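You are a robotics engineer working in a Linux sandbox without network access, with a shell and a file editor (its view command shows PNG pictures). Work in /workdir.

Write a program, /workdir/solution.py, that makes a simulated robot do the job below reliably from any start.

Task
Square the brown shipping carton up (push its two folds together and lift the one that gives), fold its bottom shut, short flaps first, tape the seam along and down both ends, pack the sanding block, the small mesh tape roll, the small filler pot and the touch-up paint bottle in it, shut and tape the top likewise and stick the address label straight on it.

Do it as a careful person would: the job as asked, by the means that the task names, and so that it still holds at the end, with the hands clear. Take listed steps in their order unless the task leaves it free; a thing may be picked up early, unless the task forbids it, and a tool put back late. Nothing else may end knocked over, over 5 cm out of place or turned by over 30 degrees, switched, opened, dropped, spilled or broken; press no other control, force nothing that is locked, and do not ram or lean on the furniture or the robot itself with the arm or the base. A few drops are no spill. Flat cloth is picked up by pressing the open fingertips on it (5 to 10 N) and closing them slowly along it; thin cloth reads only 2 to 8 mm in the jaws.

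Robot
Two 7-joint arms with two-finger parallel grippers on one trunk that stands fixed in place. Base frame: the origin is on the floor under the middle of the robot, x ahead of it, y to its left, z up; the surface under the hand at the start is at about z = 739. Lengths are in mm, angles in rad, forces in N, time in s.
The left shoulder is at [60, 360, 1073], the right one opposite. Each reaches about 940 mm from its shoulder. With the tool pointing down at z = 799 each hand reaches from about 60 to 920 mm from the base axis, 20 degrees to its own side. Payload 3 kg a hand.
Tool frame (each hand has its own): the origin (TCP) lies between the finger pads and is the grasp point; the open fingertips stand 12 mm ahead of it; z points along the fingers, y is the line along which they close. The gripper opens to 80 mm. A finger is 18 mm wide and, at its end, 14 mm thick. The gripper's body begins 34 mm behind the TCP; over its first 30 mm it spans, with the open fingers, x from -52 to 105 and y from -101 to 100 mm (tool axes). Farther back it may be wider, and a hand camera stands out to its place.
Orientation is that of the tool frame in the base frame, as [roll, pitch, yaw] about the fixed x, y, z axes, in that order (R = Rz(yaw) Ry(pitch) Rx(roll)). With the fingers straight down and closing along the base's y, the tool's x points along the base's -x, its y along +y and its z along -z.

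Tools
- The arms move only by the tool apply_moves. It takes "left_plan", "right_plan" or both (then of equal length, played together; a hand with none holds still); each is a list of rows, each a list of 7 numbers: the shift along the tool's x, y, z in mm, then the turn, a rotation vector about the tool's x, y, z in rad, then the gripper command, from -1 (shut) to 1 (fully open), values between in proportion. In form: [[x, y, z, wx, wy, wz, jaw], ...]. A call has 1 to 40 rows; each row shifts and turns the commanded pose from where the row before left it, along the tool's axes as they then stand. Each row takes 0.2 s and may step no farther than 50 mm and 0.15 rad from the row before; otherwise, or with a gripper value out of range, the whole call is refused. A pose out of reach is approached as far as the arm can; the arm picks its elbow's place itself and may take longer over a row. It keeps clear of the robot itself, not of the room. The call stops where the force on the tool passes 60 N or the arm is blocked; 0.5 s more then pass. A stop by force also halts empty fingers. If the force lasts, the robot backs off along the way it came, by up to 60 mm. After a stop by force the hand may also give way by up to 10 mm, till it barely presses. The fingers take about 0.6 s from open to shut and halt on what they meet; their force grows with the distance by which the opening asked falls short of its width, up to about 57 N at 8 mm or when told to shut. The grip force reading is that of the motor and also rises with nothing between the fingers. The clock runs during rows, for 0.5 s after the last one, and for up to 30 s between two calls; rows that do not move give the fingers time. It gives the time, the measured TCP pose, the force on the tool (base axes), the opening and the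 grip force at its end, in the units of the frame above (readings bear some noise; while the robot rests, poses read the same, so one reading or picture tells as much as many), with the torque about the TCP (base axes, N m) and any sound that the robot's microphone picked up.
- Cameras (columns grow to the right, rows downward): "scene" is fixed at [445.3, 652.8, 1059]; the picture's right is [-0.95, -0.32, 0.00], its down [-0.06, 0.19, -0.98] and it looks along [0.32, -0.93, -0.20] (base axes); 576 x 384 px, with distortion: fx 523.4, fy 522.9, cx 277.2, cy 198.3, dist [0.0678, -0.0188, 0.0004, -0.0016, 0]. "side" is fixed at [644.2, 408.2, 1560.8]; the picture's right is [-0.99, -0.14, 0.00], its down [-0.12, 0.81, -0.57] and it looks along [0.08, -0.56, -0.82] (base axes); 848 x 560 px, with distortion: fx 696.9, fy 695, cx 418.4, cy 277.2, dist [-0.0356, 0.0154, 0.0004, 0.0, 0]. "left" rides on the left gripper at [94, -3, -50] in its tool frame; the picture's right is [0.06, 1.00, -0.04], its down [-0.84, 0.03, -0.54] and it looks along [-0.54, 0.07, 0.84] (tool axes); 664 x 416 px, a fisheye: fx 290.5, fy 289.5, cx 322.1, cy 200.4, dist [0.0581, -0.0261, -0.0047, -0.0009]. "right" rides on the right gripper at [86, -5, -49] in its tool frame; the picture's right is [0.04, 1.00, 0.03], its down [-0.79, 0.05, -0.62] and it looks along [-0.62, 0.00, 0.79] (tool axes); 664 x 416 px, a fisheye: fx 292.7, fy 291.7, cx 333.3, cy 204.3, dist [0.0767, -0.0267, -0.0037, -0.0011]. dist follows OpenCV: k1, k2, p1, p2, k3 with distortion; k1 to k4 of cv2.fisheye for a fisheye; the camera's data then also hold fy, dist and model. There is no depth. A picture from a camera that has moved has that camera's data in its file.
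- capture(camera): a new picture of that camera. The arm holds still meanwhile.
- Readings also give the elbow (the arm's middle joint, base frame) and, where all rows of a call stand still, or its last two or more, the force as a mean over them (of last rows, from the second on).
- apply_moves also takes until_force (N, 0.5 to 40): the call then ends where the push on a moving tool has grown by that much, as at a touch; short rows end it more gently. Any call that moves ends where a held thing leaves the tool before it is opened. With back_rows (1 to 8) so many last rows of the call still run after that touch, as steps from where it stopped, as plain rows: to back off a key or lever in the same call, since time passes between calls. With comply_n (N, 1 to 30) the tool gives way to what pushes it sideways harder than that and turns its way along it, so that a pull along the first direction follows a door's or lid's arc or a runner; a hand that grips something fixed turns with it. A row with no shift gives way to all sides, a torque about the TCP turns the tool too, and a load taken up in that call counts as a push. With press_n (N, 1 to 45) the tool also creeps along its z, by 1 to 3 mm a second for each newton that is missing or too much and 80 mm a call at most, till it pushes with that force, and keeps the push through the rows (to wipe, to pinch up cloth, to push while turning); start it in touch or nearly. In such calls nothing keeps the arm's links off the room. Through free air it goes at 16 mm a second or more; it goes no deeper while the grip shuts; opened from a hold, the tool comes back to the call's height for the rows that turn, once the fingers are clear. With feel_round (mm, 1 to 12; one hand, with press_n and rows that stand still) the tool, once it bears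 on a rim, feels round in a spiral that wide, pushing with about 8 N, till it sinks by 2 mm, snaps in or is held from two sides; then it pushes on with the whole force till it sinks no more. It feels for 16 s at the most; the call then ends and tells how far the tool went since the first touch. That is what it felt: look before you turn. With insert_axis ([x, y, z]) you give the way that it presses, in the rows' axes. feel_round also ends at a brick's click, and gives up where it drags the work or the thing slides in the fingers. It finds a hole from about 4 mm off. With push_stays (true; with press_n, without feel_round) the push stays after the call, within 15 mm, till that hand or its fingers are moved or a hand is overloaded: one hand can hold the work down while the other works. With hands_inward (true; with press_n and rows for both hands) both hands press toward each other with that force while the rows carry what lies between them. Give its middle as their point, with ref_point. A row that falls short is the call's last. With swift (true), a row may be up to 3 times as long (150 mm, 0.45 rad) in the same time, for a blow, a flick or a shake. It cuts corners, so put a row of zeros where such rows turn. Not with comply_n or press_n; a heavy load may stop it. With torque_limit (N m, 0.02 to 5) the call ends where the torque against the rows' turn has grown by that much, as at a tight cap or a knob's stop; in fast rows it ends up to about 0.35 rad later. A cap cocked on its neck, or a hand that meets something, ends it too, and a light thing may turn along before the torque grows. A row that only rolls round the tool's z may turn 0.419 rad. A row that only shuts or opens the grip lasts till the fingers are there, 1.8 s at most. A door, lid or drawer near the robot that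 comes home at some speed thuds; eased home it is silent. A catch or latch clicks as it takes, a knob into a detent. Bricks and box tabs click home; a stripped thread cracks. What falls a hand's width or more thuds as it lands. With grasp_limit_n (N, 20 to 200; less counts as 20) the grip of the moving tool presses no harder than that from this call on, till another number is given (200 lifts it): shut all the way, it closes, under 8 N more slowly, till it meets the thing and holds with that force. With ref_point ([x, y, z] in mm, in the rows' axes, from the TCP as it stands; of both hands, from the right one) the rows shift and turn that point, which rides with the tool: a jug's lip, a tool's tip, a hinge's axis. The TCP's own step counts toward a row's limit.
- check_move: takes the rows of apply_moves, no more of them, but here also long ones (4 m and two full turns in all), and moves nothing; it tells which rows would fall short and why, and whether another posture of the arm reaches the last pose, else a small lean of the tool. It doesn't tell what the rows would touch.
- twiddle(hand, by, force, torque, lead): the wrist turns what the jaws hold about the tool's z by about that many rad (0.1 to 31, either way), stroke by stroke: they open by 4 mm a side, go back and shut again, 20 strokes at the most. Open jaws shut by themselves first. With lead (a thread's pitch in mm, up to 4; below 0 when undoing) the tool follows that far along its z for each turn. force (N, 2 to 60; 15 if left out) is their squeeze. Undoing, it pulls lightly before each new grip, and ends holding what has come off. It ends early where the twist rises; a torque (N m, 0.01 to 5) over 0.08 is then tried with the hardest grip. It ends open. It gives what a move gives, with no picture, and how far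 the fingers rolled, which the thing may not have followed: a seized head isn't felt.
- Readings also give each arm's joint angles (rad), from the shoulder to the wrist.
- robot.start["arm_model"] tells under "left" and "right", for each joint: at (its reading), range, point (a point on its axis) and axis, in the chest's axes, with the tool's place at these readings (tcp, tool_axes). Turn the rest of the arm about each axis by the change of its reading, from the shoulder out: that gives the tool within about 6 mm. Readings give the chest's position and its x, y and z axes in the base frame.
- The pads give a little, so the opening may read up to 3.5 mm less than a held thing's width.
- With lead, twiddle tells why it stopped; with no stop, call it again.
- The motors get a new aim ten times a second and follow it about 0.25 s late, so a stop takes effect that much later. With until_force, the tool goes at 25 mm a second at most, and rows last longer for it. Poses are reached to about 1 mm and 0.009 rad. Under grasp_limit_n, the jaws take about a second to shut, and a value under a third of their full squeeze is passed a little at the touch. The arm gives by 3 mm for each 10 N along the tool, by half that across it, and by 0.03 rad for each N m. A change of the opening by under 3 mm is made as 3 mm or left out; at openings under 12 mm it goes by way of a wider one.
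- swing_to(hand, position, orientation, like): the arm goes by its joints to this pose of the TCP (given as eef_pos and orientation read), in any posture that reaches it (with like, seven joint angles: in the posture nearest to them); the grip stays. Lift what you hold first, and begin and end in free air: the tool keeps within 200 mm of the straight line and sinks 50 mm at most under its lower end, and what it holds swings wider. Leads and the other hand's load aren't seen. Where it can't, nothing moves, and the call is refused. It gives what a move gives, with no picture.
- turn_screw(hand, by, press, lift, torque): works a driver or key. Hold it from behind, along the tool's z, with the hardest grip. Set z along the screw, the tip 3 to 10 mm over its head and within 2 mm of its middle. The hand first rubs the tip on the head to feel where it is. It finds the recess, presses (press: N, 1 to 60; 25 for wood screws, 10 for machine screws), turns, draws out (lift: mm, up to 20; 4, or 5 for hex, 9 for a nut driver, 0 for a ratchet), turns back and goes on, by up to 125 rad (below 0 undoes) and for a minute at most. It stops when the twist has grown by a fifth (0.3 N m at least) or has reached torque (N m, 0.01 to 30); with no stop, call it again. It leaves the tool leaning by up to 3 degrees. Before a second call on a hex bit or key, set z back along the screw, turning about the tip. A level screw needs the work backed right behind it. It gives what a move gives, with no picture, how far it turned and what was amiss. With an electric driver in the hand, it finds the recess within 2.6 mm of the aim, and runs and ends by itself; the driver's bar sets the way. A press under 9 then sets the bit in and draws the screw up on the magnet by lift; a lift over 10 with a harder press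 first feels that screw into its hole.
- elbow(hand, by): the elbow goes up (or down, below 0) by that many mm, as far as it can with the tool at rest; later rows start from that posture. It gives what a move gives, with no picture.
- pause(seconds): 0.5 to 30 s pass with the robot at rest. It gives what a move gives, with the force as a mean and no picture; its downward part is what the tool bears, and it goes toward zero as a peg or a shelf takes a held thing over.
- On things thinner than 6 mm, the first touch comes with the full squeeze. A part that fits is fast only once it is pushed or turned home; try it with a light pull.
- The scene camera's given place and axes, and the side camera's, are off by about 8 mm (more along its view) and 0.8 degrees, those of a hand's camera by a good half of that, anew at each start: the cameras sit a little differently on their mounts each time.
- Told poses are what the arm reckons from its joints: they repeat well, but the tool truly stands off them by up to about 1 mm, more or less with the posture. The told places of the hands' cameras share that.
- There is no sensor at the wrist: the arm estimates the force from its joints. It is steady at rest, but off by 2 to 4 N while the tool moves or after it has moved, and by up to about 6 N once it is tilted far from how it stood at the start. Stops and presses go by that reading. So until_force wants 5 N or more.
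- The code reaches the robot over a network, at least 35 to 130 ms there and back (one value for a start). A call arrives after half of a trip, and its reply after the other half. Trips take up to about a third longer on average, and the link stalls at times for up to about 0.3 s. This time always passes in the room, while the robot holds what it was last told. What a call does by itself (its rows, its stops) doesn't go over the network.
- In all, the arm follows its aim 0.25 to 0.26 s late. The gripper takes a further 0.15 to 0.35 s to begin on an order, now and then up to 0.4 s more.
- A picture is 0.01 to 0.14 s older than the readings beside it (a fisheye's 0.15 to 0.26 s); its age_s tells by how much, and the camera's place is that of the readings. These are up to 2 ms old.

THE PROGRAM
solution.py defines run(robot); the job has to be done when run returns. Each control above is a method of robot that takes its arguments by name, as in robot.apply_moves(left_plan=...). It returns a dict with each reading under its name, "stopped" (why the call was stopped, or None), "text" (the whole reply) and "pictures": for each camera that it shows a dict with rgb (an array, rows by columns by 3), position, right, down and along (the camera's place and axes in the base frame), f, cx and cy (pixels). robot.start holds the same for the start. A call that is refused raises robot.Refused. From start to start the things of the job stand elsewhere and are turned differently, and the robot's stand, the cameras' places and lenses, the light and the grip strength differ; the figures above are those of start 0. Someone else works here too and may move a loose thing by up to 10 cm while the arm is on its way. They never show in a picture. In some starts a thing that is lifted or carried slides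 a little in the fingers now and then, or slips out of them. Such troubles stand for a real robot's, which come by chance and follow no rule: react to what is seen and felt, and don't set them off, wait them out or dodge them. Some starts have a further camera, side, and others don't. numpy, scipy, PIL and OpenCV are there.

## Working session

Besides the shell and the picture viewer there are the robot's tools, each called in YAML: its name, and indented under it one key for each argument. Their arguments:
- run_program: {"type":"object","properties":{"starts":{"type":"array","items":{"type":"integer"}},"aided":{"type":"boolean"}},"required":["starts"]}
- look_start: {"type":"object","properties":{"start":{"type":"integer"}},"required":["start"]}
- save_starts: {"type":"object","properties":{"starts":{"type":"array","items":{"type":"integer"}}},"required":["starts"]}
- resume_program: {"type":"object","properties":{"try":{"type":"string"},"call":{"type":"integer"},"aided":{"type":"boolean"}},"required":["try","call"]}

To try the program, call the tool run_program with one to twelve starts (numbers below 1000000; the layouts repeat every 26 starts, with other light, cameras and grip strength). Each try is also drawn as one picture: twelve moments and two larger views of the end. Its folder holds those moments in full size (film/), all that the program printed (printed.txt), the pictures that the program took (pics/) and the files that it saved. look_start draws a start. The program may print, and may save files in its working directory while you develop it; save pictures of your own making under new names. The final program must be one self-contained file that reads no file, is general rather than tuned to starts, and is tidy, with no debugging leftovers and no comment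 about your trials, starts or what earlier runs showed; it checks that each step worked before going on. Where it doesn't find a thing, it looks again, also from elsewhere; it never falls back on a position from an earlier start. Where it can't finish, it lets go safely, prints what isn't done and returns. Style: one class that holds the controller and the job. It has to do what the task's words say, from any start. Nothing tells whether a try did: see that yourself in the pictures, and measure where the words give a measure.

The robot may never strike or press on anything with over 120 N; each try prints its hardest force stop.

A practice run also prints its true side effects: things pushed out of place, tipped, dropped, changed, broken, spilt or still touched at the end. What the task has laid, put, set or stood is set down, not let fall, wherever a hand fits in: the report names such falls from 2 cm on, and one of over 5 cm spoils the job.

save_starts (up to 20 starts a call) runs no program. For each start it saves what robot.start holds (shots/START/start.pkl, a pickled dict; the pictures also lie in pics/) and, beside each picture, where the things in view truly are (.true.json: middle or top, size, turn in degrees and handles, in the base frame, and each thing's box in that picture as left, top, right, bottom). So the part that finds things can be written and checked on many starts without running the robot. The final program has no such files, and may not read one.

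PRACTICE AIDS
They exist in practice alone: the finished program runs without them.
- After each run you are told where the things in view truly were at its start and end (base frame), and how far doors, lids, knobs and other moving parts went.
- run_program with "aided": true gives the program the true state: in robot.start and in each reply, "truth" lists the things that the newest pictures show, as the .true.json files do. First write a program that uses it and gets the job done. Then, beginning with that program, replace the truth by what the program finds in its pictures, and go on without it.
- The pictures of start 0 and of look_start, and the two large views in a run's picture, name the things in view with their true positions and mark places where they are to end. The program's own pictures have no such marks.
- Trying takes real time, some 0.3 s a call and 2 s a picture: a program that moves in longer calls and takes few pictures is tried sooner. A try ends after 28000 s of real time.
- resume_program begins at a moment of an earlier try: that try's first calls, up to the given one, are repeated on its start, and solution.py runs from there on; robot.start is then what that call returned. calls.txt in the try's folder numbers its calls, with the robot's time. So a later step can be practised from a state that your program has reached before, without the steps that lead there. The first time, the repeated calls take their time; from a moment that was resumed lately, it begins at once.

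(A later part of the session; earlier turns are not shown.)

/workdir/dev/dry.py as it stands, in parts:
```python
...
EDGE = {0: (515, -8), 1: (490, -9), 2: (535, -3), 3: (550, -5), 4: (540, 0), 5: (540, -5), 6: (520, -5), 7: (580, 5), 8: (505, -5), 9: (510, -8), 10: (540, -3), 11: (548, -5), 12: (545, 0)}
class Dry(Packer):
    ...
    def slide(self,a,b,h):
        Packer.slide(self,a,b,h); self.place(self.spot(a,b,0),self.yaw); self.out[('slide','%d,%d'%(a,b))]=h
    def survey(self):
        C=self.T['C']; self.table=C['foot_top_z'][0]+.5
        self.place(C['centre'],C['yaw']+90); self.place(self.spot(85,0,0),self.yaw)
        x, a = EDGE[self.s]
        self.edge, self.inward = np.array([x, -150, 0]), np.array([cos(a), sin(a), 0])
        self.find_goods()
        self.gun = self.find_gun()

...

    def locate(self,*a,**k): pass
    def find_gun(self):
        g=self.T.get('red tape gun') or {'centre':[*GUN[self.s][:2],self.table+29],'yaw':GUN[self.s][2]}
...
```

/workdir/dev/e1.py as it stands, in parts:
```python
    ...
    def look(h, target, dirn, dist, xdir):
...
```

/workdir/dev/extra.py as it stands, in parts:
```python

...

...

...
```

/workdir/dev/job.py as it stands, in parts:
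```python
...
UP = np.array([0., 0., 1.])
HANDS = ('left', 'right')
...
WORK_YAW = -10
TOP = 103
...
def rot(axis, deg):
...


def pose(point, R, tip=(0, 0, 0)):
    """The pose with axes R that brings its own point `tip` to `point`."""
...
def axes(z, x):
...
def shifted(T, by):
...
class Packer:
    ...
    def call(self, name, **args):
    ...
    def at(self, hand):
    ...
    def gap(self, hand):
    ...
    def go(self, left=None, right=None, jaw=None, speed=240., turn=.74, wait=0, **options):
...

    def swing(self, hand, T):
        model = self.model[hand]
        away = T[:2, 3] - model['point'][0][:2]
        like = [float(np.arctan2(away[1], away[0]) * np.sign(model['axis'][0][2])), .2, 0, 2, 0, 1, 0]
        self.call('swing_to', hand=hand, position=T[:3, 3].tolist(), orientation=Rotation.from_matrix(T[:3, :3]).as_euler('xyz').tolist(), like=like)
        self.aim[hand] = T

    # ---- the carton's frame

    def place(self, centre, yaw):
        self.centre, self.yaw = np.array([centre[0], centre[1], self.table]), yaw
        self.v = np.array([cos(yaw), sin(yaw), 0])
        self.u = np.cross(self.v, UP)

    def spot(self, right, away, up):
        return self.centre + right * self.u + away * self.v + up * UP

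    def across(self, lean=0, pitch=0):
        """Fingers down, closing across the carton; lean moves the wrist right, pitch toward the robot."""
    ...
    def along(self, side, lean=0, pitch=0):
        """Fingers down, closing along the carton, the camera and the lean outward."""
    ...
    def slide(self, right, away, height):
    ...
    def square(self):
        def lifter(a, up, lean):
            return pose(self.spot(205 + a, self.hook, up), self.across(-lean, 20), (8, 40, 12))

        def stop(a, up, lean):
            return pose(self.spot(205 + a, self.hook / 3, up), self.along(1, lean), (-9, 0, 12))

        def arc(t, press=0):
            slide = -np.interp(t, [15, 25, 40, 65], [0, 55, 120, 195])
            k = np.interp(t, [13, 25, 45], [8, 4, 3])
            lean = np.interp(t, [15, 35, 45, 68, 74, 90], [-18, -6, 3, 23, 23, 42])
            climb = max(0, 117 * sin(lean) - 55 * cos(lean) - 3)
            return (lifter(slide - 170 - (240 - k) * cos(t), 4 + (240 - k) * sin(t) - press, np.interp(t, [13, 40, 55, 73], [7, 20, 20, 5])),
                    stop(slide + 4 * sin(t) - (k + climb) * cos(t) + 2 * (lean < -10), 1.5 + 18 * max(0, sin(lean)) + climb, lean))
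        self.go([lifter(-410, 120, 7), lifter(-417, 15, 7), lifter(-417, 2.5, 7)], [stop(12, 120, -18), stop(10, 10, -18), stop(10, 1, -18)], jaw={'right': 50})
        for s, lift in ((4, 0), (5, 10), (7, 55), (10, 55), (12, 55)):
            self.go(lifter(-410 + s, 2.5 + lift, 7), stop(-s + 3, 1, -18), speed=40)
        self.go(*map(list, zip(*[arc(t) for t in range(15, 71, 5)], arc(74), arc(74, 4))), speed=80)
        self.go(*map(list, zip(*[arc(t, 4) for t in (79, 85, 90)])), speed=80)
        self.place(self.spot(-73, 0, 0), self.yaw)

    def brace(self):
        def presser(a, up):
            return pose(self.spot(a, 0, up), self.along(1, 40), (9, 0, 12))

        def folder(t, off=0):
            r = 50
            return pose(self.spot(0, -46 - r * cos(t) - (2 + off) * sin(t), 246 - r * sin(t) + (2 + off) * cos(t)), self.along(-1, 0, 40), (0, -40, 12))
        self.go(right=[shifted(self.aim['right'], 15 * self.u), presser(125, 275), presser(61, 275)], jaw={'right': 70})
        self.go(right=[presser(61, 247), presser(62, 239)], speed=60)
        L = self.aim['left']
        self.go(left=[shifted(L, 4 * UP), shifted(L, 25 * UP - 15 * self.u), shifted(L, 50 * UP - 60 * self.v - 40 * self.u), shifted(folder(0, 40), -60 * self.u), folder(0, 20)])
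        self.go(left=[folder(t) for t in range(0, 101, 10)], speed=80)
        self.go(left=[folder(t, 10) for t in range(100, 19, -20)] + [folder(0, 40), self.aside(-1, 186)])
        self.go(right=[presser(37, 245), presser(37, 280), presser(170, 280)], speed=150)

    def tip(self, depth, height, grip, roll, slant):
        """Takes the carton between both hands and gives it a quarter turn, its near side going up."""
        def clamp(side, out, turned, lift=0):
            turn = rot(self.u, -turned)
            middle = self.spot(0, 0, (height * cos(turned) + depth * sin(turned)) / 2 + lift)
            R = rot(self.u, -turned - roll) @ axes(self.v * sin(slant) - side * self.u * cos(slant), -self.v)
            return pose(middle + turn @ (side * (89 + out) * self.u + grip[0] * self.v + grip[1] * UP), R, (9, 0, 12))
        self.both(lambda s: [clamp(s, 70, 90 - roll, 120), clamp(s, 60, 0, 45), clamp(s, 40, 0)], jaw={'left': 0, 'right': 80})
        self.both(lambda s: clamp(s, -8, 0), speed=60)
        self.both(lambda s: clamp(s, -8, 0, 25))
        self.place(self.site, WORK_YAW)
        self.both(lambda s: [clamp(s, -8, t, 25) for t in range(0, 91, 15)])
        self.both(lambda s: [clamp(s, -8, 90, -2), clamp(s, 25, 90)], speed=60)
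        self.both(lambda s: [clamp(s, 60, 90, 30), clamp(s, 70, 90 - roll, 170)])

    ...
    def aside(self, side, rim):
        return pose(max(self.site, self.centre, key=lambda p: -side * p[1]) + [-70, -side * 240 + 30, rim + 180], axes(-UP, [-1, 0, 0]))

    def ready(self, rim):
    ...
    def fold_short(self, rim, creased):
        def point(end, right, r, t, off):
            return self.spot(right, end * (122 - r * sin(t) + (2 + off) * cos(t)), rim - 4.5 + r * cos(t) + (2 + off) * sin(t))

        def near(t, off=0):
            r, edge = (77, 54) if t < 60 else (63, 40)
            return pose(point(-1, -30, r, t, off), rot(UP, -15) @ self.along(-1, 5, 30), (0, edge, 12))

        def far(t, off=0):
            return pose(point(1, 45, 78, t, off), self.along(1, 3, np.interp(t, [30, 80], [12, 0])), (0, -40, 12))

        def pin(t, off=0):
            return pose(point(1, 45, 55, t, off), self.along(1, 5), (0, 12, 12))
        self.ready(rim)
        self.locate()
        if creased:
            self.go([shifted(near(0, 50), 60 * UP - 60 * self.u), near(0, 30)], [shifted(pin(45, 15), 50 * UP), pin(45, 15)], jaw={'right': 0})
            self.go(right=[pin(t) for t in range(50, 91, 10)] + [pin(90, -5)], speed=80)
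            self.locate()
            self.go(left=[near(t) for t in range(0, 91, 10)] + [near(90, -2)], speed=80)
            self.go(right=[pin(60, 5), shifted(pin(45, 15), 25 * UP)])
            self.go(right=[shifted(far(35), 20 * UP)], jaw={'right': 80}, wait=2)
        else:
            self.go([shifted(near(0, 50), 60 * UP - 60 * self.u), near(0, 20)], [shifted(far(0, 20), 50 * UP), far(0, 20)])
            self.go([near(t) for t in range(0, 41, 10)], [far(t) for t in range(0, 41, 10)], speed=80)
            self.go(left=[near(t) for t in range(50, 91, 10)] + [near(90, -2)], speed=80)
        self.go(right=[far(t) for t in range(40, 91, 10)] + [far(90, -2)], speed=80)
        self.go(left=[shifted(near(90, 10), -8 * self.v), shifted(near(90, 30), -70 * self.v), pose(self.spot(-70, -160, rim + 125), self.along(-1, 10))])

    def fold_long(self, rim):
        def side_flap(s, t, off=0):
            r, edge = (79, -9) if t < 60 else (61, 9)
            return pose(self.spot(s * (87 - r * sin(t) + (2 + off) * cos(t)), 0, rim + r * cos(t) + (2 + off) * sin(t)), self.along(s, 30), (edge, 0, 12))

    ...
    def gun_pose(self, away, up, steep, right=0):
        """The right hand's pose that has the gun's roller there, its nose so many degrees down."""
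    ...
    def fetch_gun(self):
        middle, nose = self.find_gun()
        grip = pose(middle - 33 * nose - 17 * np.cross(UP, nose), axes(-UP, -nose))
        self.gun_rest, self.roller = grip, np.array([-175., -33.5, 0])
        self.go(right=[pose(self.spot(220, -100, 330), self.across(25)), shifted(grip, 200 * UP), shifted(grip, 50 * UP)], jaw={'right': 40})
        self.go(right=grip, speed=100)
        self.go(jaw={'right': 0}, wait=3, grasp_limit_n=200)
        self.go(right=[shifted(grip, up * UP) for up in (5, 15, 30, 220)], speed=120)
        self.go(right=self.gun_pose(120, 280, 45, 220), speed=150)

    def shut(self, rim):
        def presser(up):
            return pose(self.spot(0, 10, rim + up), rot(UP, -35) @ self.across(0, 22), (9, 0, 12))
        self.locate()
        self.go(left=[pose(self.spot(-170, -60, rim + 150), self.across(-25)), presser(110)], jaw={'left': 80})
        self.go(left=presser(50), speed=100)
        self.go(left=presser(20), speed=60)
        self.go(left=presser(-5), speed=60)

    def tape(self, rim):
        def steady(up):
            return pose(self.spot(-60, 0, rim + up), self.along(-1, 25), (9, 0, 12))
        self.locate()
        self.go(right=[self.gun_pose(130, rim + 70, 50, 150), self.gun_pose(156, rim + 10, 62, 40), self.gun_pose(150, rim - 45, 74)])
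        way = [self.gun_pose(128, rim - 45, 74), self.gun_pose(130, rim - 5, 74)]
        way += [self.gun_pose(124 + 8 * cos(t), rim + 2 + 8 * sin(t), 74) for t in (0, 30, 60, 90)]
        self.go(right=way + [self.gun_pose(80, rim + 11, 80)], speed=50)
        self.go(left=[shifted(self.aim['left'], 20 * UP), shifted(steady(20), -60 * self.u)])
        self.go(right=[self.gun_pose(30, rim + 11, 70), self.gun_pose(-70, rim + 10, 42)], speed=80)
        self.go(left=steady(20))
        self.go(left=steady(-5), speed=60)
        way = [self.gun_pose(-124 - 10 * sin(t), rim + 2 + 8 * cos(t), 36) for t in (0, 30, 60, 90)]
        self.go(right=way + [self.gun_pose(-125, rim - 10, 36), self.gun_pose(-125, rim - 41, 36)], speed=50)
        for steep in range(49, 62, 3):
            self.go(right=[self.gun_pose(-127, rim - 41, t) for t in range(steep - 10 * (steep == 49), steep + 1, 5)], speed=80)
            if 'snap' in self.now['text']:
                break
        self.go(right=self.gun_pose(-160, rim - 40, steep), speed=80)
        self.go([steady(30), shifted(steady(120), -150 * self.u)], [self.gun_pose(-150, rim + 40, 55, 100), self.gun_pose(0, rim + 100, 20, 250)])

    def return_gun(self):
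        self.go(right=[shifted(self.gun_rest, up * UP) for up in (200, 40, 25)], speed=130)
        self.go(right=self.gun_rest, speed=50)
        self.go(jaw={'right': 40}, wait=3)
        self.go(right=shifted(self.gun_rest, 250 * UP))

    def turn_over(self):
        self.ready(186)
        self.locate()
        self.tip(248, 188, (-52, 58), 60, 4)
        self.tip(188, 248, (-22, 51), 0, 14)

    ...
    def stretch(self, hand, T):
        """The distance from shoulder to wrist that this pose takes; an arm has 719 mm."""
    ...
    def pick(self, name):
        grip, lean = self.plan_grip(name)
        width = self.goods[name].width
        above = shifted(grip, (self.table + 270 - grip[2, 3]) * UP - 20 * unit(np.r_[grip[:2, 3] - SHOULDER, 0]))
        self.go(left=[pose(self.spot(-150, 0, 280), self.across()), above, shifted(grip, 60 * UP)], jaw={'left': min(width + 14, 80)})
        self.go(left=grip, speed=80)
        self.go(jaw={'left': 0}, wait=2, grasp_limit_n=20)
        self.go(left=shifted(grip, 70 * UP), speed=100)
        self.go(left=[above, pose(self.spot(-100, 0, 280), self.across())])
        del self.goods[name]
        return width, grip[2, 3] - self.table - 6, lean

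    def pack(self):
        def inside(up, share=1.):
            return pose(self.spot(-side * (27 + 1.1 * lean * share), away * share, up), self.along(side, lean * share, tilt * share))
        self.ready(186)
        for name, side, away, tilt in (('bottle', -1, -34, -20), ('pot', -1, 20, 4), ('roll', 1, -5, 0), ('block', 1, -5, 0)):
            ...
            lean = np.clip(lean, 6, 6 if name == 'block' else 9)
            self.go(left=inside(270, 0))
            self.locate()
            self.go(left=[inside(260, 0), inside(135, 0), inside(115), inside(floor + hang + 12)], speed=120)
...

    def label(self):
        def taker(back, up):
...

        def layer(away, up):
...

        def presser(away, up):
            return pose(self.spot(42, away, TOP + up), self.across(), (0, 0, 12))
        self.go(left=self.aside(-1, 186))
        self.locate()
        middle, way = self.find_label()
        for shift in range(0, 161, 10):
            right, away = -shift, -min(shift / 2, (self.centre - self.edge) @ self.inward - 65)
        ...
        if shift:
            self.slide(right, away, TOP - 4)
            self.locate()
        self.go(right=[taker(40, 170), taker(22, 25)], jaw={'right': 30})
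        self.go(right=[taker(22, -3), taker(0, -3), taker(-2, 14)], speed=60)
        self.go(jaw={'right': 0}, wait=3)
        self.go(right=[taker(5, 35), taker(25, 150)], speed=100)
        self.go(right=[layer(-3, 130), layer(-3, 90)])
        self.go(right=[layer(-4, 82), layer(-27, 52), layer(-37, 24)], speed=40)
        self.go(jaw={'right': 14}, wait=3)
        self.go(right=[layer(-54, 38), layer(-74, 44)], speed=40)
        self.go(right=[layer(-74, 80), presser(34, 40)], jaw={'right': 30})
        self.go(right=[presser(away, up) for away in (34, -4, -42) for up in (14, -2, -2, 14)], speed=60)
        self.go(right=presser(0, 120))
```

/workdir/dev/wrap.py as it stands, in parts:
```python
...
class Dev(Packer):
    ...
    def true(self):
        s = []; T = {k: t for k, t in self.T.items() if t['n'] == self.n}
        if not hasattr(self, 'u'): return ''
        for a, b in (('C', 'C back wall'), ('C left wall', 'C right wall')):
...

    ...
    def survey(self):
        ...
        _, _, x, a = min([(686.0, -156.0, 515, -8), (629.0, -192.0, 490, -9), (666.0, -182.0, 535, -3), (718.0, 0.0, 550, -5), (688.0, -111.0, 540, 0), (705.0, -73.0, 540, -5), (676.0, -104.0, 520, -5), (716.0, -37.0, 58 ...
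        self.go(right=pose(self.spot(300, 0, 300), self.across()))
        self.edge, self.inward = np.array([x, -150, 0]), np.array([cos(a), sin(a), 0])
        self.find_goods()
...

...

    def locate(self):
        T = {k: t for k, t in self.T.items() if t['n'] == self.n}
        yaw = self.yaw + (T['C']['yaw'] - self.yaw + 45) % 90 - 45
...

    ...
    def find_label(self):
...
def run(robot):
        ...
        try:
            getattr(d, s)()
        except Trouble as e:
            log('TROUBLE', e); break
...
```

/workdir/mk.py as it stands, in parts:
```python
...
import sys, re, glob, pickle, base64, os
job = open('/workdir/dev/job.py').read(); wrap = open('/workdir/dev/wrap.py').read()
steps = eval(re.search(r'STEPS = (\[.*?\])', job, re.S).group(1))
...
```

```bash
cd /workdir && python3 - <<'P'
s=open('dev/job.py').read()
def rep(a,b,n=1):
    global s
    assert s.count(a)>=1,a
    s=s.replace(a,b)
rep("[-70, -side * 240 + 30, rim + 180]","[-120, -side * 230 + 20, rim + 170]")
rep("""        self.ready(rim)
        self.locate()
        if creased:
            self.go([shifted(near(0, 50), 60 * UP - 60 * self.u), near(0, 30)], [shifted(pin(45, 15), 50 * UP), pin(45, 15)], jaw={'right': 0})
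            self.go(right=[pin(t) for t in range(50, 91, 10)] + [pin(90, -5)], speed=80)
            self.locate()
""","""        self.ready(rim)
        self.locate(*HANDS)
        if creased:
            self.go(right=[shifted(pin(45, 15), 70 * UP), pin(45, 15)], jaw={'right': 0})
            self.go(right=[pin(t) for t in range(50, 91, 10)] + [pin(90, -5)], speed=80)
            self.locate('left')
            self.go(left=[shifted(near(0, 50), 60 * UP - 60 * self.u), near(0, 30)])
""")
rep("pose(self.spot(-70, -160, rim + 125), self.along(-1, 10))])","pose(self.spot(-70, -160, rim + 125), self.along(-1, 10)), self.aside(-1, rim)])")
rep("self.along(s, 30), (edge, 0, 12))","self.along(s, 35 - 5 * s), (edge, 0, 12))")
rep("""        self.locate()
        self.go(left=[shifted(side_flap(-1, 0, 50), 40 * UP - 100 * self.v)""","""        self.locate('left')
        self.go(left=[shifted(side_flap(-1, 0, 60), 40 * UP - 40 * self.v)""")
rep("""        self.locate()
        self.go(left=[pose(self.spot(-170, -60, rim + 150)""","""        self.go(left=self.aside(-1, rim))
        self.locate('left')
        self.go(left=[pose(self.spot(-170, -60, rim + 150)""")
rep("""        self.locate()
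        self.go(right=[self.gun_pose(130""","""        self.place(self.spot(-2, 0, 0), self.yaw)
        self.go(right=[self.gun_pose(130""")
rep("self.gun_pose(0, rim + 100, 20, 250)])\n","self.gun_pose(0, rim + 100, 20, 250)])\n        self.go(left=self.aside(-1, rim))\n        self.look(*HANDS)\n")
rep("""        self.ready(186)
        self.locate()
        self.tip(248""","""        self.ready(186)
        self.locate(*HANDS)
        self.tip(248""")
rep("        self.tip(188, 248, (-22, 51), 0, 14)","        self.look(*HANDS)\n        self.tip(188, 248, (-22, 51), 0, 14)")
rep("shifted(grip, 200 * UP), shifted(grip, 50 * UP)], jaw={'right': 40})\n","shifted(grip, 200 * UP)], jaw={'right': 80})\n        self.look('right')\n        self.go(right=shifted(grip, 70 * UP))\n        self.look('right')\n        self.go(jaw={'right': 40})\n")
rep("        self.go(right=self.gun_pose(120, 280, 45, 220), speed=150)\n","        self.go(right=self.gun_pose(120, 280, 45, 220), speed=150)\n        self.look('right')\n")
rep("wait=3, grasp_limit_n=200)\n","wait=3, grasp_limit_n=200)\n        self.look('right')\n")
rep("jaw={'left': min(width + 14, 80)})\n","jaw={'left': 80})\n        self.look('left')\n        self.locate('right')\n        self.go(jaw={'left': min(width + 14, 80)})\n")
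rep("""        self.ready(186)
        for name, side, away, tilt in (('bottle', -1, -34, -20), ('pot', -1, 20, 4), ('roll', 1, -5, 0), ('block', 1, -5, 0)):""","""        self.ready(TOP + 20)
        self.locate(*HANDS)
        for name, side, away, tilt in (('roll', -1, -34, -20), ('bottle', -1, 21, 7), ('pot', 1, -3, 0), ('block', 1, -3, 0)):""")
rep("""            self.locate()
            self.go(left=[inside(260, 0), inside(135, 0), inside(115), inside(floor + hang + 12)], speed=120)""","""            self.look('left')
            self.go(left=[inside(260, 0), inside(135, 0), inside(115), inside(floor + hang + 25)], speed=120)""")
rep("""        self.go(left=self.aside(-1, 186))
        self.locate()
        middle, way = self.find_label()
""","""        self.ready(TOP)
        self.locate(*HANDS)
        middle, way = self.find_label()
        self.go(right=pose(middle - 30 * way + 130 * UP, axes(.2 * way - UP, -way)))
        self.look('right')
""")
rep("""            self.slide(right, away, TOP - 4)
            self.locate()
""","""            self.slide(right, away, TOP - 4)
            self.place(self.spot(right, away, 0), self.yaw)
            self.ready(TOP)
            self.locate(*HANDS)
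""")
rep("jaw={'right': 30})\n        self.go(right=[taker(22, -3)","jaw={'right': 30})\n        self.look('right')\n        self.go(right=[taker(22, -3)")
rep("""        def presser(away, up):
            return pose(self.spot(42, away, TOP + up), self.across(), (0, 0, 12))
""","""        def presser(away, up):
            return pose(self.spot(42, away, TOP + up), self.across(), (0, 0, 12))

        def holder(up):
            return pose(self.spot(17, 38, TOP + up), rot(UP, -15) @ self.along(-1, 25), (9, 0, 12))
""")
rep("""        self.go(right=[layer(-3, 130), layer(-3, 90)])
""","""        self.go(right=layer(-3, 130))
        self.look(*HANDS)
        self.go(shifted(holder(60), -110 * self.u), layer(-3, 90), jaw={'left': 0})
""")
rep("""        self.go(jaw={'right': 14}, wait=3)
        self.go(right=[layer(-54, 38), layer(-74, 44)], speed=40)
        self.go(right=[layer(-74, 80), presser(34, 40)], jaw={'right': 30})
""","""        self.go(left=[holder(35), holder(-4)], speed=80)
        self.go(jaw={'right': 14}, wait=3)
        self.go(right=[layer(-54, 34), layer(-74, 40)], speed=40)
        self.go(right=layer(-90, 70), speed=40)
        self.go(left=[holder(30), shifted(holder(90), -130 * self.u), self.aside(-1, TOP)])
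        self.go(right=[layer(-74, 80), presser(34, 40)], jaw={'right': 30})
""")
rep("        self.go(right=presser(0, 120))","        self.go(right=presser(-50, 110), jaw={'right': 80})\n        self.look(*HANDS)")
rep("    # ---- the carton's frame\n","""    def look(self, *hands):
        self.call('pause', seconds=.5)
        return [self.call('capture', camera=hand)['pictures'][hand] for hand in hands]

    def look_round(self):
        def view(x, y, up, turn, pitch):
            return pose(np.array([x, y, 739. + up]), rot(UP, turn) @ rot([0, 1, 0], pitch) @ axes(-UP, [-1, 0, 0]))
        pictures = []
        for left, right in (((520, 250, 280, 0, 0), (520, -450, 280, 0, 0)), ((640, 60, 240, -60, 0), (660, -500, 220, -50, 0)),
                            ((680, 180, 200, 50, 0), (640, -360, 240, 60, 0)), ((600, 60, 270, 0, 22), (640, -330, 270, 0, 22))):
            self.go(view(*left), view(*right))
            pictures += self.look(*HANDS)
        return pictures

    # ---- the carton's frame
""")
rep("        self.go([lifter(-410, 120, 7), lifter(-417, 15, 7), lifter(-417, 2.5, 7)], [stop(12, 120, -18), stop(10, 10, -18), stop(10, 1, -18)], jaw={'right': 50})","        self.go([lifter(-410, 120, 7), lifter(-410, 90, 7)], [stop(12, 120, -18), stop(12, 90, -18)], jaw={'right': 50})\n        self.look(*HANDS)\n        self.go([lifter(-417, 15, 7), lifter(-417, 2.5, 7)], [stop(10, 10, -18), stop(10, 1, -18)])")
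rep("presser(170, 280)], speed=150)\n","presser(170, 280)], speed=150)\n        self.look('left')\n")
rep("        self.place(self.site, WORK_YAW)\n        self.tip(271","        self.look('left')\n        self.place(self.site, WORK_YAW)\n        self.tip(271")
open('dev/job.py','w').write(s)
s=open('dev/wrap.py').read()
rep("""    def locate(self):
""","""    def look(self, *hands):
        P = super().look(*hands)
        f = sys._getframe(1)
        while f.f_code.co_name in ('locate',): f = f.f_back
        for h, p in zip(hands, P):
            pickle.dump(dict(p, hand=h, tag=f.f_code.co_name, step=self.step, tool=self.at(h), gap=self.gap(h), other=self.at(HANDS[h == 'left']), T=self.T, n=self.n, state={k: self.__dict__.get(k) for k in ('centre', 'yaw', 'table', 'site')}), open('look_%03d_%s_%s.pkl' % (self.n, self.step, h), 'wb'))
        return P

    def locate(self, *hands):
        self.look(*hands)
""")
rep("        self.go(right=pose(self.spot(300, 0, 300), self.across()))\n","        self.look_round()\n")
rep("        try:\n            getattr(d, s)()","        d.step = s\n        try:\n            getattr(d, s)()")
rep("T = {k: t for k, t in self.T.items() if t['n'] == self.n}\n        yaw","T = {k: t for k, t in self.T.items() if t['n'] >= self.n - 3}\n        yaw")
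open('dev/wrap.py','w').write(s)
s=open('dev/dry.py').read()
rep("    def locate(self,*a,**k): pass","    def locate(self,*a,**k): pass\n    def look(self,*a): return []")
rep("        x, a = EDGE[self.s]\n","        x, a = EDGE[self.s]; self.look_round()\n")
rep("Packer.slide(self,a,b,h); self.place(self.spot(a,b,0),self.yaw);","Packer.slide(self,a,b,h); h<50 and self.place(self.spot(a,b,0),self.yaw);")
open('dev/dry.py','w').write(s)
P
OMP_NUM_THREADS=1 timeout 560 python3 dev/dry.py survey label | cut -c1-420
```

```text
 0 (623.0, -147.0, -15.0) slide 10,-20 8; brace:230 palm-fing 8; brace:231 palm-fing 14; fold_short:322 palm-wrist 13; label:538 palm-palm 0; label:539 palm-palm 14
 1 (607.0, -176.0, -15.0) slide -15,0 8; brace:230 palm-fing 8; brace:231 palm-fing 14; fold_short:322 palm-wrist 8; pack:497 lq4 51; pack:498 lMISS 33,lq4 50,lwrist-BOX -14,ll6-BOX -13; pack:499 lMISS 33,lq4 50,lwrist-BOX -14,ll6-BOX -13; pack:500 lMISS 10,lq4 50; label:529 rq6 -48; label:531 rq6 -49; label:538 palm-palm 0; label:539 palm-palm 14
 2 (644.0, -122.0, -15.0) brace:230 palm-fing 8; brace:231 palm-fing 14; pack:498 lq4 69; pack:499 lq4 69; pack:500 lq4 73; label:538 palm-palm 0; label:539 palm-palm 14
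 3 (648.0, -118.0, 35.0) brace:230 palm-fing 13; pack:498 lq4 71; pack:499 lq4 71; pack:500 lq4 74; slide:197 palm-wrist 5; slide -60,-29 99; label:538 palm-palm 0; label:539 palm-palm 14
 4 (641.0, -125.0, -15.0) brace:230 palm-fing 8; brace:231 palm-fing 14; pack:498 lq4 72; pack:499 lq4 72; label:538 palm-palm 0; label:539 palm-palm 14
 5 (644.0, -123.0, 0.0) brace:230 palm-fing 13; pack:497 lq4 74; pack:498 lq4 68; pack:499 lq4 68; pack:500 lq4 73; label:538 palm-palm 0; label:539 palm-palm 14
 6 (641.0, -127.0, 40.0) brace:230 palm-fing 11; pack:497 lq4 74; pack:498 lq4 70,lwrist-BOX -13; pack:499 lq4 70,lwrist-BOX -13; pack:500 lq4 73; slide -10,-5 99; label:538 palm-palm 0; label:539 palm-palm 14
 7 (665.0, -96.0, -15.0) brace:230 palm-fing 8; brace:231 palm-fing 14; fetch_gun:362 rq4 50,rMISS 32; pack:497 lq4 74; pack:498 lq4 69; pack:499 lq4 69; pack:500 lq4 73; fold_short:322 lq6 -12; label:518 rq4 50,rMISS 287; label:529 rMISS 193,rq4 50; label:538 palm-palm 0; label:539 palm-palm 14
 8 (646.0, -121.0, -35.0) slide 15,-40 8; brace:230 palm-fing 9; pack:497 lq4 73; pack:498 lq4 68; pack:499 lq4 68; pack:500 lq4 72; label:538 palm-palm 0; label:539 palm-palm 14
 9 (649.0, -117.0, -15.0) slide 5,-10 8,-10,-5 99; brace:230 palm-fing 8; brace:231 palm-fing 14; pack:497 lq4 74; pack:498 lq4 68; pack:499 lq4 68; pack:500 lq4 72; label:538 palm-palm 0; label:539 palm-palm 14
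10 (646.0, -119.0, -15.0) brace:230 palm-fing 8; brace:231 palm-fing 14; pack:498 lq4 72; pack:499 lq4 72; label:518 rMISS 165,rq4 50; slide:197 palm-wrist 6; slide -50,-25 99; label:538 palm-palm 0; label:539 palm-palm 14
11 (638.0, -139.0, -35.0) slide 35,-15 8; square:220 rq6 -20; brace:230 rq6 -20,palm-fing 9; fold_short:322 palm-wrist 14; pack:497 lq4 72; pack:498 lq4 67; pack:499 lq4 67; pack:500 lq4 71; label:538 palm-palm 0; label:539 palm-palm 14
12 (649.0, -104.0, -15.0) brace:230 palm-fing 8; brace:231 palm-fing 14; label:518 rMISS 149,rq4 50; slide:197 palm-wrist -7; slide -70,-35 99; label:538 palm-palm 0; label:539 palm-palm 14
```

```bash
cd /workdir && cat > dev/ed.py <<'P'
class F:
    def __init__(s,f): s.f='/workdir/dev/'+f; s.s=open(s.f).read()
    def __call__(s,a,b):
        assert a in s.s, a
        s.s=s.s.replace(a,b); open(s.f,'w').write(s.s)
P
cd dev && python3 - <<'P'
from ed import F
rep=F('job.py')
rep("[-120, -side * 230 + 20, rim + 170]","[-120, -side * 240 + 30, rim + 170]")
rep("pose(middle - 30 * way + 130 * UP, axes(.2 * way - UP, -way))","pose(middle - 70 * way + 100 * UP, axes(.3 * way - UP, -way))")
rep("rot(UP, -15) @ self.along(-1, 25), (9, 0, 12))","rot(UP, -28) @ self.along(-1, 25), (9, 0, 12))")
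rep("            self.slide(right, away, TOP - 4)\n","            self.go(left=shifted(self.aim['left'], right * self.u))\n            self.slide(right, away, TOP - 4)\n")
rep("""            self.go(left=inside(270, 0))
""","""            while tilt < -10 and self.stretch('left', inside(floor + hang)) > 710:
                tilt, away = tilt + 1, away + 1
            self.go(left=inside(270, 0))
""")
P
cd ..; OMP_NUM_THREADS=1 timeout 560 python3 dev/dry.py pack label 1 3 7 10 11 12| cut -c1-420
```

```text
 1 (607.0, -176.0, -15.0) slide -15,0 8; fold_short:322 palm-wrist 13; label:532 rq6 -48; label:534 rq6 -49; label:541 lq4 69,palm-palm 11; label:545 lq4 72
 3 (648.0, -118.0, 35.0) slide -60,-29 99; label:541 palm-palm 11
 7 (665.0, -96.0, -15.0) fold_short:322 lq6 -12; fetch_gun:362 rq4 50,rMISS 31; label:541 lq4 61,palm-palm 11; label:545 lq4 62
10 (646.0, -119.0, -15.0) slide -50,-25 99; label:541 palm-palm 11
11 (638.0, -139.0, -35.0) slide 35,-15 8; label:541 lq4 62,palm-palm 11; label:545 lq4 63
12 (649.0, -104.0, -15.0) slide -70,-35 99; label:541 palm-palm 11
```

```bash
cd /workdir && sed -i 's/for up in (5, 15, 30, 220)\]/for up in (5, 15, 30, 130)]/; s/self.across(25)), shifted(grip, 200 \* UP)\]/self.across(25)), shifted(grip, 150 * UP)]/; s/for up in (200, 40, 25)\]/for up in (130, 40, 25)]/' dev/job.py && OMP_NUM_THREADS=1 python3 dev/dry.py fetch_gun return_gun 7 && ./mk.py - survey label
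```

```text
 7 (665.0, -96.0, -15.0) 
```

run_program:
  starts: [38,27,33,29]
  aided: true

```text
start 38: the program ran to its end; ended at 550 s after 299 calls; force stops 0; side effects: none; picture: runs/058_start38/film.png
truly, at the start (base frame, mm): brown shipping carton middle [686.0, 55.0, 745.0], turned -87.0 degrees; sanding block middle [857.0, 401.0, 762.0], turned 63.0 degrees; brown shipping carton inside top [642.0, 53.0, 832.0], turned -87.0 degrees; small mesh tape roll middle [887.0, 317.0, 772.0], turned 113.0 degrees; small filler pot middle [729.0, 311.0, 774.0], turned 29.0 degrees; touch-up paint bottle middle [705.0, 420.0, 779.0], turned -174.0 degrees; address label middle [929.0, -190.0, 818.0], turned -92.0 degrees; brown shipping carton back bottom flap middle [601.0, -119.0, 755.0], turned to 0.0 degrees (shut 90.0, open 0.0); brown shipping carton right bottom flap middle [607.0, -154.0, 748.0], turned to -0.0 degrees (shut 90.0, open 0.0); brown shipping carton back wall middle [695.0, -115.0, 755.0], turned to 178.0 degrees (shut 90.0, open 0.0); brown shipping carton right wall middle [697.0, -150.0, 748.0], turned to 2.0 degrees (shut 90.0, open 0.0); brown shipping carton front bottom flap middle [593.0, 50.0, 745.0], turned to 0.0 degrees (shut 90.0, open 0.0); brown shipping carton left bottom flap middle [595.0, 86.0, 752.0], turned to 0.0 degrees (shut 90.0, open 0.0); brown shipping carton back top flap middle [789.0, -110.0, 755.0], turned to 0.0 degrees (shut 90.0, open 0.0); brown shipping carton right top flap middle [787.0, -145.0, 748.0], turned to -0.0 degrees (shut 90.0, open 0.0); brown shipping carton left wall middle [685.0, 90.0, 752.0], turned to 2.0 degrees (shut 90.0, open 0.0)
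truly, at the end (base frame, mm): brown shipping carton middle [647.0, 57.0, 796.0], turned -11.0 degrees; sanding block middle [636.0, 7.0, 808.0], turned 169.0 degrees; brown shipping carton inside top [630.0, -28.0, 751.0], turned -11.0 degrees; small mesh tape roll middle [566.0, -50.0, 773.0], turned 31.0 degrees; small filler pot middle [637.0, 9.0, 771.0], turned 169.0 degrees; touch-up paint bottle middle [651.0, -66.0, 779.0], turned 147.0 degrees; address label middle [620.0, -67.0, 848.0], turned -102.0 degrees; brown shipping carton back top flap middle [628.0, -72.0, 846.0], turned to 90.2 degrees (shut 90.0, open 0.0); brown shipping carton left top flap middle [556.0, -11.0, 842.0], turned to 89.9 degrees (shut 90.0, open 0.0); brown shipping carton front top flap middle [639.0, 15.0, 846.0], turned to 90.1 degrees (shut 90.0, open 0.0); brown shipping carton back wall middle [619.0, -114.0, 796.0], turned to 92.3 degrees (shut 90.0, open 0.0); brown shipping carton left wall middle [514.0, -4.0, 796.0], turned to 87.7 degrees (shut 90.0, open 0.0); brown shipping carton left bottom flap middle [556.0, -11.0, 749.0], turned to 89.7 degrees (shut 90.0, open 0.0); brown shipping carton back bottom flap middle [628.0, -72.0, 745.0], turned to 90.0 degrees (shut 90.0, open 0.0); brown shipping carton front bottom flap middle [639.0, 15.0, 745.0], turned to 90.0 degrees (shut 90.0, open 0.0); brown shipping carton right wall middle [753.0, -52.0, 796.0], turned to 87.7 degrees (shut 90.0, open 0.0)
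truly, parts that move: brown shipping carton back bottom flap turns from 90 (shut) to 0 (open) degrees: 0 at the start, 0 to 90.3 on the way, 90 at the end; brown shipping carton right bottom flap turns from 90 (shut) to 0 (open) degrees: -0 at the start, -0 to 92.1 on the way, 89.7 at the end; brown shipping carton back wall turns from 90 (shut) to 0 (open) degrees: 178 at the start, 88.8 to 178 on the way, 92.3 at the end; brown shipping carton right wall turns from 90 (shut) to 0 (open) degrees: 2 at the start, 2 to 91.2 on the way, 87.7 at the end; brown shipping carton front bottom flap turns from 90 (shut) to 0 (open) degrees: 0 at the start, -3.3 to 90.3 on the way, 90 at the end; brown shipping carton left bottom flap turns from 90 (shut) to 0 (open) degrees: 0 at the start, 0 to 95.5 on the way, 89.7 at the end; brown shipping carton back top flap turns from 90 (shut) to 0 (open) degrees: 0 at the start, 0 to 90.2 on the way, 90.2 at the end; brown shipping carton right top flap turns from 90 (shut) to 0 (open) degrees: -0 at the start, -0 to 90 on the way, 89.9 at the end

start 27: the program ran to its end; ended at 34 s after 28 calls; force stops 0; side effects: owner carton back is still touched; owner carton left is still touched; picture: runs/058_start27/film.png
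truly, at the start (base frame, mm): brown shipping carton middle [629.0, -192.0, 736.0], turned -102.0 degrees; sanding block middle [679.0, 27.0, 753.0], turned 90.0 degrees; brown shipping carton inside top [586.0, -183.0, 822.0], turned -102.0 degrees; small mesh tape roll middle [676.0, 120.0, 764.0], turned 81.0 degrees; small filler pot middle [846.0, 81.0, 768.0], turned 75.0 degrees; touch-up paint bottle middle [813.0, 13.0, 774.0], turned -70.0 degrees; address label middle [820.0, -469.0, 809.0], turned -102.0 degrees; brown shipping carton back bottom flap middle [503.0, -339.0, 745.0], turned to 0.0 degrees (shut 90.0, open 0.0); brown shipping carton right bottom flap middle [499.0, -374.0, 739.0], turned to -0.0 degrees (shut 90.0, open 0.0); brown shipping carton back wall middle [594.0, -359.0, 745.0], turned to 178.0 degrees (shut 90.0, open 0.0); touch-up goods board middle [759.0, 66.0, 740.0], turned -95.0 degrees; brown shipping carton front bottom flap middle [538.0, -173.0, 736.0], turned to 0.0 degrees (shut 90.0, open 0.0); brown shipping carton left bottom flap middle [549.0, -139.0, 743.0], turned to 0.0 degrees (shut 90.0, open 0.0); brown shipping carton back top flap middle [686.0, -378.0, 745.0], turned to 0.0 degrees (shut 90.0, open 0.0); brown shipping carton left wall middle [637.0, -158.0, 743.0], turned to 2.0 degrees (shut 90.0, open 0.0); brown shipping carton front top flap middle [721.0, -212.0, 736.0], turned to 0.0 degrees (shut 90.0, open 0.0)
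truly, at the end (base frame, mm): brown shipping carton middle [646.0, -124.0, 857.0], turned -86.0 degrees; sanding block middle [679.0, 27.0, 753.0], turned 90.0 degrees; brown shipping carton inside top [584.0, -198.0, 857.0], turned -86.0 degrees; small mesh tape roll middle [676.0, 120.0, 764.0], turned 81.0 degrees; small filler pot middle [846.0, 81.0, 768.0], turned 75.0 degrees; touch-up paint bottle middle [813.0, 13.0, 774.0], turned -70.0 degrees; address label middle [820.0, -469.0, 809.0], turned -102.0 degrees; brown shipping carton left wall middle [628.0, -205.0, 1000.0], turned to 104.6 degrees (shut 90.0, open 0.0); brown shipping carton left bottom flap middle [540.0, -185.0, 1000.0], turned to -0.0 degrees (shut 90.0, open 0.0); brown shipping carton right wall middle [628.0, -206.0, 757.0], turned to 104.6 degrees (shut 90.0, open 0.0); brown shipping carton left top flap middle [715.0, -225.0, 1000.0], turned to -0.0 degrees (shut 90.0, open 0.0); brown shipping carton back wall middle [609.0, -288.0, 900.0], turned to 75.4 degrees (shut 90.0, open 0.0); brown shipping carton right bottom flap middle [540.0, -186.0, 757.0], turned to 0.1 degrees (shut 90.0, open 0.0); brown shipping carton right top flap middle [715.0, -226.0, 757.0], turned to 0.7 degrees (shut 90.0, open 0.0); brown shipping carton back bottom flap middle [518.0, -267.0, 900.0], turned to -0.0 degrees (shut 90.0, open 0.0); brown shipping carton back top flap middle [701.0, -308.0, 900.0], turned to -0.0 degrees (shut 90.0, open 0.0)
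truly, parts that move: brown shipping carton back bottom flap turns from 90 (shut) to 0 (open) degrees: 0 at the start, 0 to 0 on the way, -0 at the end; brown shipping carton right bottom flap turns from 90 (shut) to 0 (open) degrees: -0 at the start, -0 to 0.1 on the way, 0.1 at the end; brown shipping carton back wall turns from 90 (shut) to 0 (open) degrees: 178 at the start, 75.4 to 178 on the way, 75.4 at the end; brown shipping carton front bottom flap turns from 90 (shut) to 0 (open) degrees: 0 at the start, 0 to 0 on the way, -0 at the end; brown shipping carton left bottom flap turns from 90 (shut) to 0 (open) degrees: 0 at the start, 0 to 0 on the way, -0 at the end; brown shipping carton back top flap turns from 90 (shut) to 0 (open) degrees: 0 at the start, 0 to 0 on the way, -0 at the end; brown shipping carton left wall turns from 90 (shut) to 0 (open) degrees: 2 at the start, 2 to 104.6 on the way, 104.6 at the end; brown shipping carton front top flap turns from 90 (shut) to 0 (open) degrees: 0 at the start, 0 to 0 on the way, 0 at the end

start 33: the program ran to its end; ended at 32 s after 28 calls; force stops 0; side effects: owner carton back is still touched; owner carton left is still touched; picture: runs/058_start33/film.png
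truly, at the start (base frame, mm): brown shipping carton middle [716.0, -37.0, 740.0], turned -80.0 degrees; sanding block middle [647.0, 234.0, 759.0], turned 127.0 degrees; brown shipping carton inside top [672.0, -44.0, 827.0], turned -80.0 degrees; small mesh tape roll middle [752.0, 323.0, 768.0], turned -20.0 degrees; small filler pot middle [765.0, 240.0, 773.0], turned 167.0 degrees; touch-up paint bottle middle [612.0, 323.0, 774.0], turned 98.0 degrees; address label middle [955.0, -223.0, 814.0], turned -77.0 degrees; touch-up goods board middle [690.0, 279.0, 745.0], turned -84.0 degrees; brown shipping carton back bottom flap middle [652.0, -220.0, 750.0], turned to 0.0 degrees (shut 90.0, open 0.0); brown shipping carton right bottom flap middle [662.0, -254.0, 743.0], turned to -0.0 degrees (shut 90.0, open 0.0); brown shipping carton front bottom flap middle [623.0, -53.0, 740.0], turned to 0.0 degrees (shut 90.0, open 0.0); brown shipping carton left bottom flap middle [621.0, -17.0, 747.0], turned to 0.0 degrees (shut 90.0, open 0.0); brown shipping carton back wall middle [745.0, -204.0, 750.0], turned to 178.0 degrees (shut 90.0, open 0.0); brown shipping carton left wall middle [710.0, -2.0, 747.0], turned to 2.0 degrees (shut 90.0, open 0.0); brown shipping carton right wall middle [751.0, -239.0, 743.0], turned to 2.0 degrees (shut 90.0, open 0.0)
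truly, at the end (base frame, mm): brown shipping carton middle [705.0, 32.0, 862.0], turned 78.0 degrees; sanding block middle [647.0, 234.0, 759.0], turned 127.0 degrees; brown shipping carton inside top [675.0, -61.0, 861.0], turned 78.0 degrees; small mesh tape roll middle [752.0, 323.0, 768.0], turned -20.0 degrees; small filler pot middle [765.0, 240.0, 773.0], turned 167.0 degrees; touch-up paint bottle middle [612.0, 323.0, 774.0], turned 98.0 degrees; address label middle [955.0, -223.0, 814.0], turned -77.0 degrees; brown shipping carton left wall middle [718.0, -51.0, 1005.0], turned to 104.6 degrees (shut 90.0, open 0.0); brown shipping carton left bottom flap middle [630.0, -65.0, 1005.0], turned to -0.0 degrees (shut 90.0, open 0.0); brown shipping carton right wall middle [719.0, -51.0, 761.0], turned to 104.5 degrees (shut 90.0, open 0.0); brown shipping carton left top flap middle [807.0, -36.0, 1005.0], turned to -0.0 degrees (shut 90.0, open 0.0); brown shipping carton back wall middle [732.0, -134.0, 904.0], turned to 75.5 degrees (shut 90.0, open 0.0); brown shipping carton right bottom flap middle [630.0, -65.0, 761.0], turned to 0.1 degrees (shut 90.0, open 0.0); brown shipping carton right top flap middle [807.0, -37.0, 761.0], turned to 0.2 degrees (shut 90.0, open 0.0); brown shipping carton back bottom flap middle [639.0, -149.0, 904.0], turned to -0.0 degrees (shut 90.0, open 0.0); brown shipping carton back top flap middle [824.0, -119.0, 904.0], turned to -0.0 degrees (shut 90.0, open 0.0)
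truly, parts that move: brown shipping carton back bottom flap turns from 90 (shut) to 0 (open) degrees: 0 at the start, 0 to 0 on the way, -0 at the end; brown shipping carton right bottom flap turns from 90 (shut) to 0 (open) degrees: -0 at the start, -0 to 0.1 on the way, 0.1 at the end; brown shipping carton front bottom flap turns from 90 (shut) to 0 (open) degrees: 0 at the start, 0 to 0 on the way, -0 at the end; brown shipping carton left bottom flap turns from 90 (shut) to 0 (open) degrees: 0 at the start, 0 to 0 on the way, -0 at the end; brown shipping carton back wall turns from 90 (shut) to 0 (open) degrees: 178 at the start, 75.5 to 178 on the way, 75.5 at the end; brown shipping carton left wall turns from 90 (shut) to 0 (open) degrees: 2 at the start, 2 to 104.6 on the way, 104.6 at the end; brown shipping carton right wall turns from 90 (shut) to 0 (open) degrees: 2 at the start, 2 to 104.5 on the way, 104.5 at the end; brown shipping carton left top flap turns from 90 (shut) to 0 (open) degrees: 0 at the start, 0 to 0 on the way, -0 at the end

start 29: the program ran to its end; ended at 29 s after 27 calls; force stops 1, the hardest at 60 N; side effects: owner carton is still touched; owner carton back is still touched; owner carton left is still touched; picture: runs/058_start29/film.png
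truly, at the start (base frame, mm): brown shipping carton middle [718.0, 0.0, 747.0], turned -106.0 degrees; sanding block middle [834.0, 336.0, 764.0], turned 117.0 degrees; brown shipping carton inside top [675.0, 12.0, 834.0], turned -106.0 degrees; small mesh tape roll middle [851.0, 246.0, 773.0], turned 169.0 degrees; small filler pot middle [743.0, 225.0, 779.0], turned -99.0 degrees; touch-up paint bottle middle [709.0, 293.0, 782.0], turned 180.0 degrees; address label middle [893.0, -265.0, 821.0], turned -109.0 degrees; brown shipping carton back wall middle [671.0, -163.0, 757.0], turned to 178.0 degrees (shut 90.0, open 0.0); brown shipping carton back top flap middle [761.0, -189.0, 757.0], turned to 0.0 degrees (shut 90.0, open 0.0); brown shipping carton back bottom flap middle [581.0, -137.0, 757.0], turned to 0.0 degrees (shut 90.0, open 0.0); brown shipping carton right bottom flap middle [575.0, -172.0, 750.0], turned to -0.0 degrees (shut 90.0, open 0.0); brown shipping carton front top flap middle [808.0, -26.0, 747.0], turned to 0.0 degrees (shut 90.0, open 0.0); brown shipping carton left wall middle [728.0, 34.0, 754.0], turned to 2.0 degrees (shut 90.0, open 0.0); brown shipping carton front bottom flap middle [628.0, 26.0, 747.0], turned to 0.0 degrees (shut 90.0, open 0.0); brown shipping carton left top flap middle [814.0, 9.0, 754.0], turned to 0.0 degrees (shut 90.0, open 0.0); brown shipping carton left bottom flap middle [641.0, 59.0, 754.0], turned to 0.0 degrees (shut 90.0, open 0.0)
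truly, at the end (base frame, mm): brown shipping carton middle [753.0, 115.0, 852.0], turned -105.0 degrees; sanding block middle [834.0, 336.0, 764.0], turned 117.0 degrees; brown shipping carton inside top [688.0, 57.0, 896.0], turned -105.0 degrees; small mesh tape roll middle [851.0, 246.0, 773.0], turned 169.0 degrees; small filler pot middle [743.0, 225.0, 779.0], turned -99.0 degrees; touch-up paint bottle middle [709.0, 293.0, 782.0], turned 180.0 degrees; address label middle [893.0, -265.0, 821.0], turned -109.0 degrees; brown shipping carton left wall middle [744.0, 92.0, 962.0], turned to 62.0 degrees (shut 90.0, open 0.0); brown shipping carton left top flap middle [830.0, 65.0, 964.0], turned to -0.0 degrees (shut 90.0, open 0.0); brown shipping carton right wall middle [712.0, -28.0, 753.0], turned to 62.0 degrees (shut 90.0, open 0.0); brown shipping carton right top flap middle [798.0, -54.0, 755.0], turned to 0.1 degrees (shut 90.0, open 0.0); brown shipping carton back wall middle [703.0, -51.0, 863.0], turned to 117.9 degrees (shut 90.0, open 0.0); brown shipping carton left bottom flap middle [658.0, 118.0, 960.0], turned to -0.0 degrees (shut 90.0, open 0.0); brown shipping carton right bottom flap middle [626.0, -1.0, 751.0], turned to 1.0 degrees (shut 90.0, open 0.0); brown shipping carton front top flap middle [843.0, 87.0, 854.0], turned to 0.0 degrees (shut 90.0, open 0.0); brown shipping carton back top flap middle [792.0, -78.0, 865.0], turned to -0.0 degrees (shut 90.0, open 0.0)
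truly, parts that move: brown shipping carton back wall turns from 90 (shut) to 0 (open) degrees: 178 at the start, 117.8 to 178 on the way, 117.9 at the end; brown shipping carton back top flap turns from 90 (shut) to 0 (open) degrees: 0 at the start, 0 to 0 on the way, -0 at the end; brown shipping carton back bottom flap turns from 90 (shut) to 0 (open) degrees: 0 at the start, 0 to 0 on the way, 0 at the end; brown shipping carton right bottom flap turns from 90 (shut) to 0 (open) degrees: -0 at the start, -0 to 1 on the way, 1 at the end; brown shipping carton front top flap turns from 90 (shut) to 0 (open) degrees: 0 at the start, 0 to 0 on the way, 0 at the end; brown shipping carton left wall turns from 90 (shut) to 0 (open) degrees: 2 at the start, 2 to 62.2 on the way, 62 at the end; brown shipping carton front bottom flap turns from 90 (shut) to 0 (open) degrees: 0 at the start, 0 to 0 on the way, 0 at the end; brown shipping carton left top flap turns from 90 (shut) to 0 (open) degrees: 0 at the start, 0 to 0 on the way, -0 at the end
```

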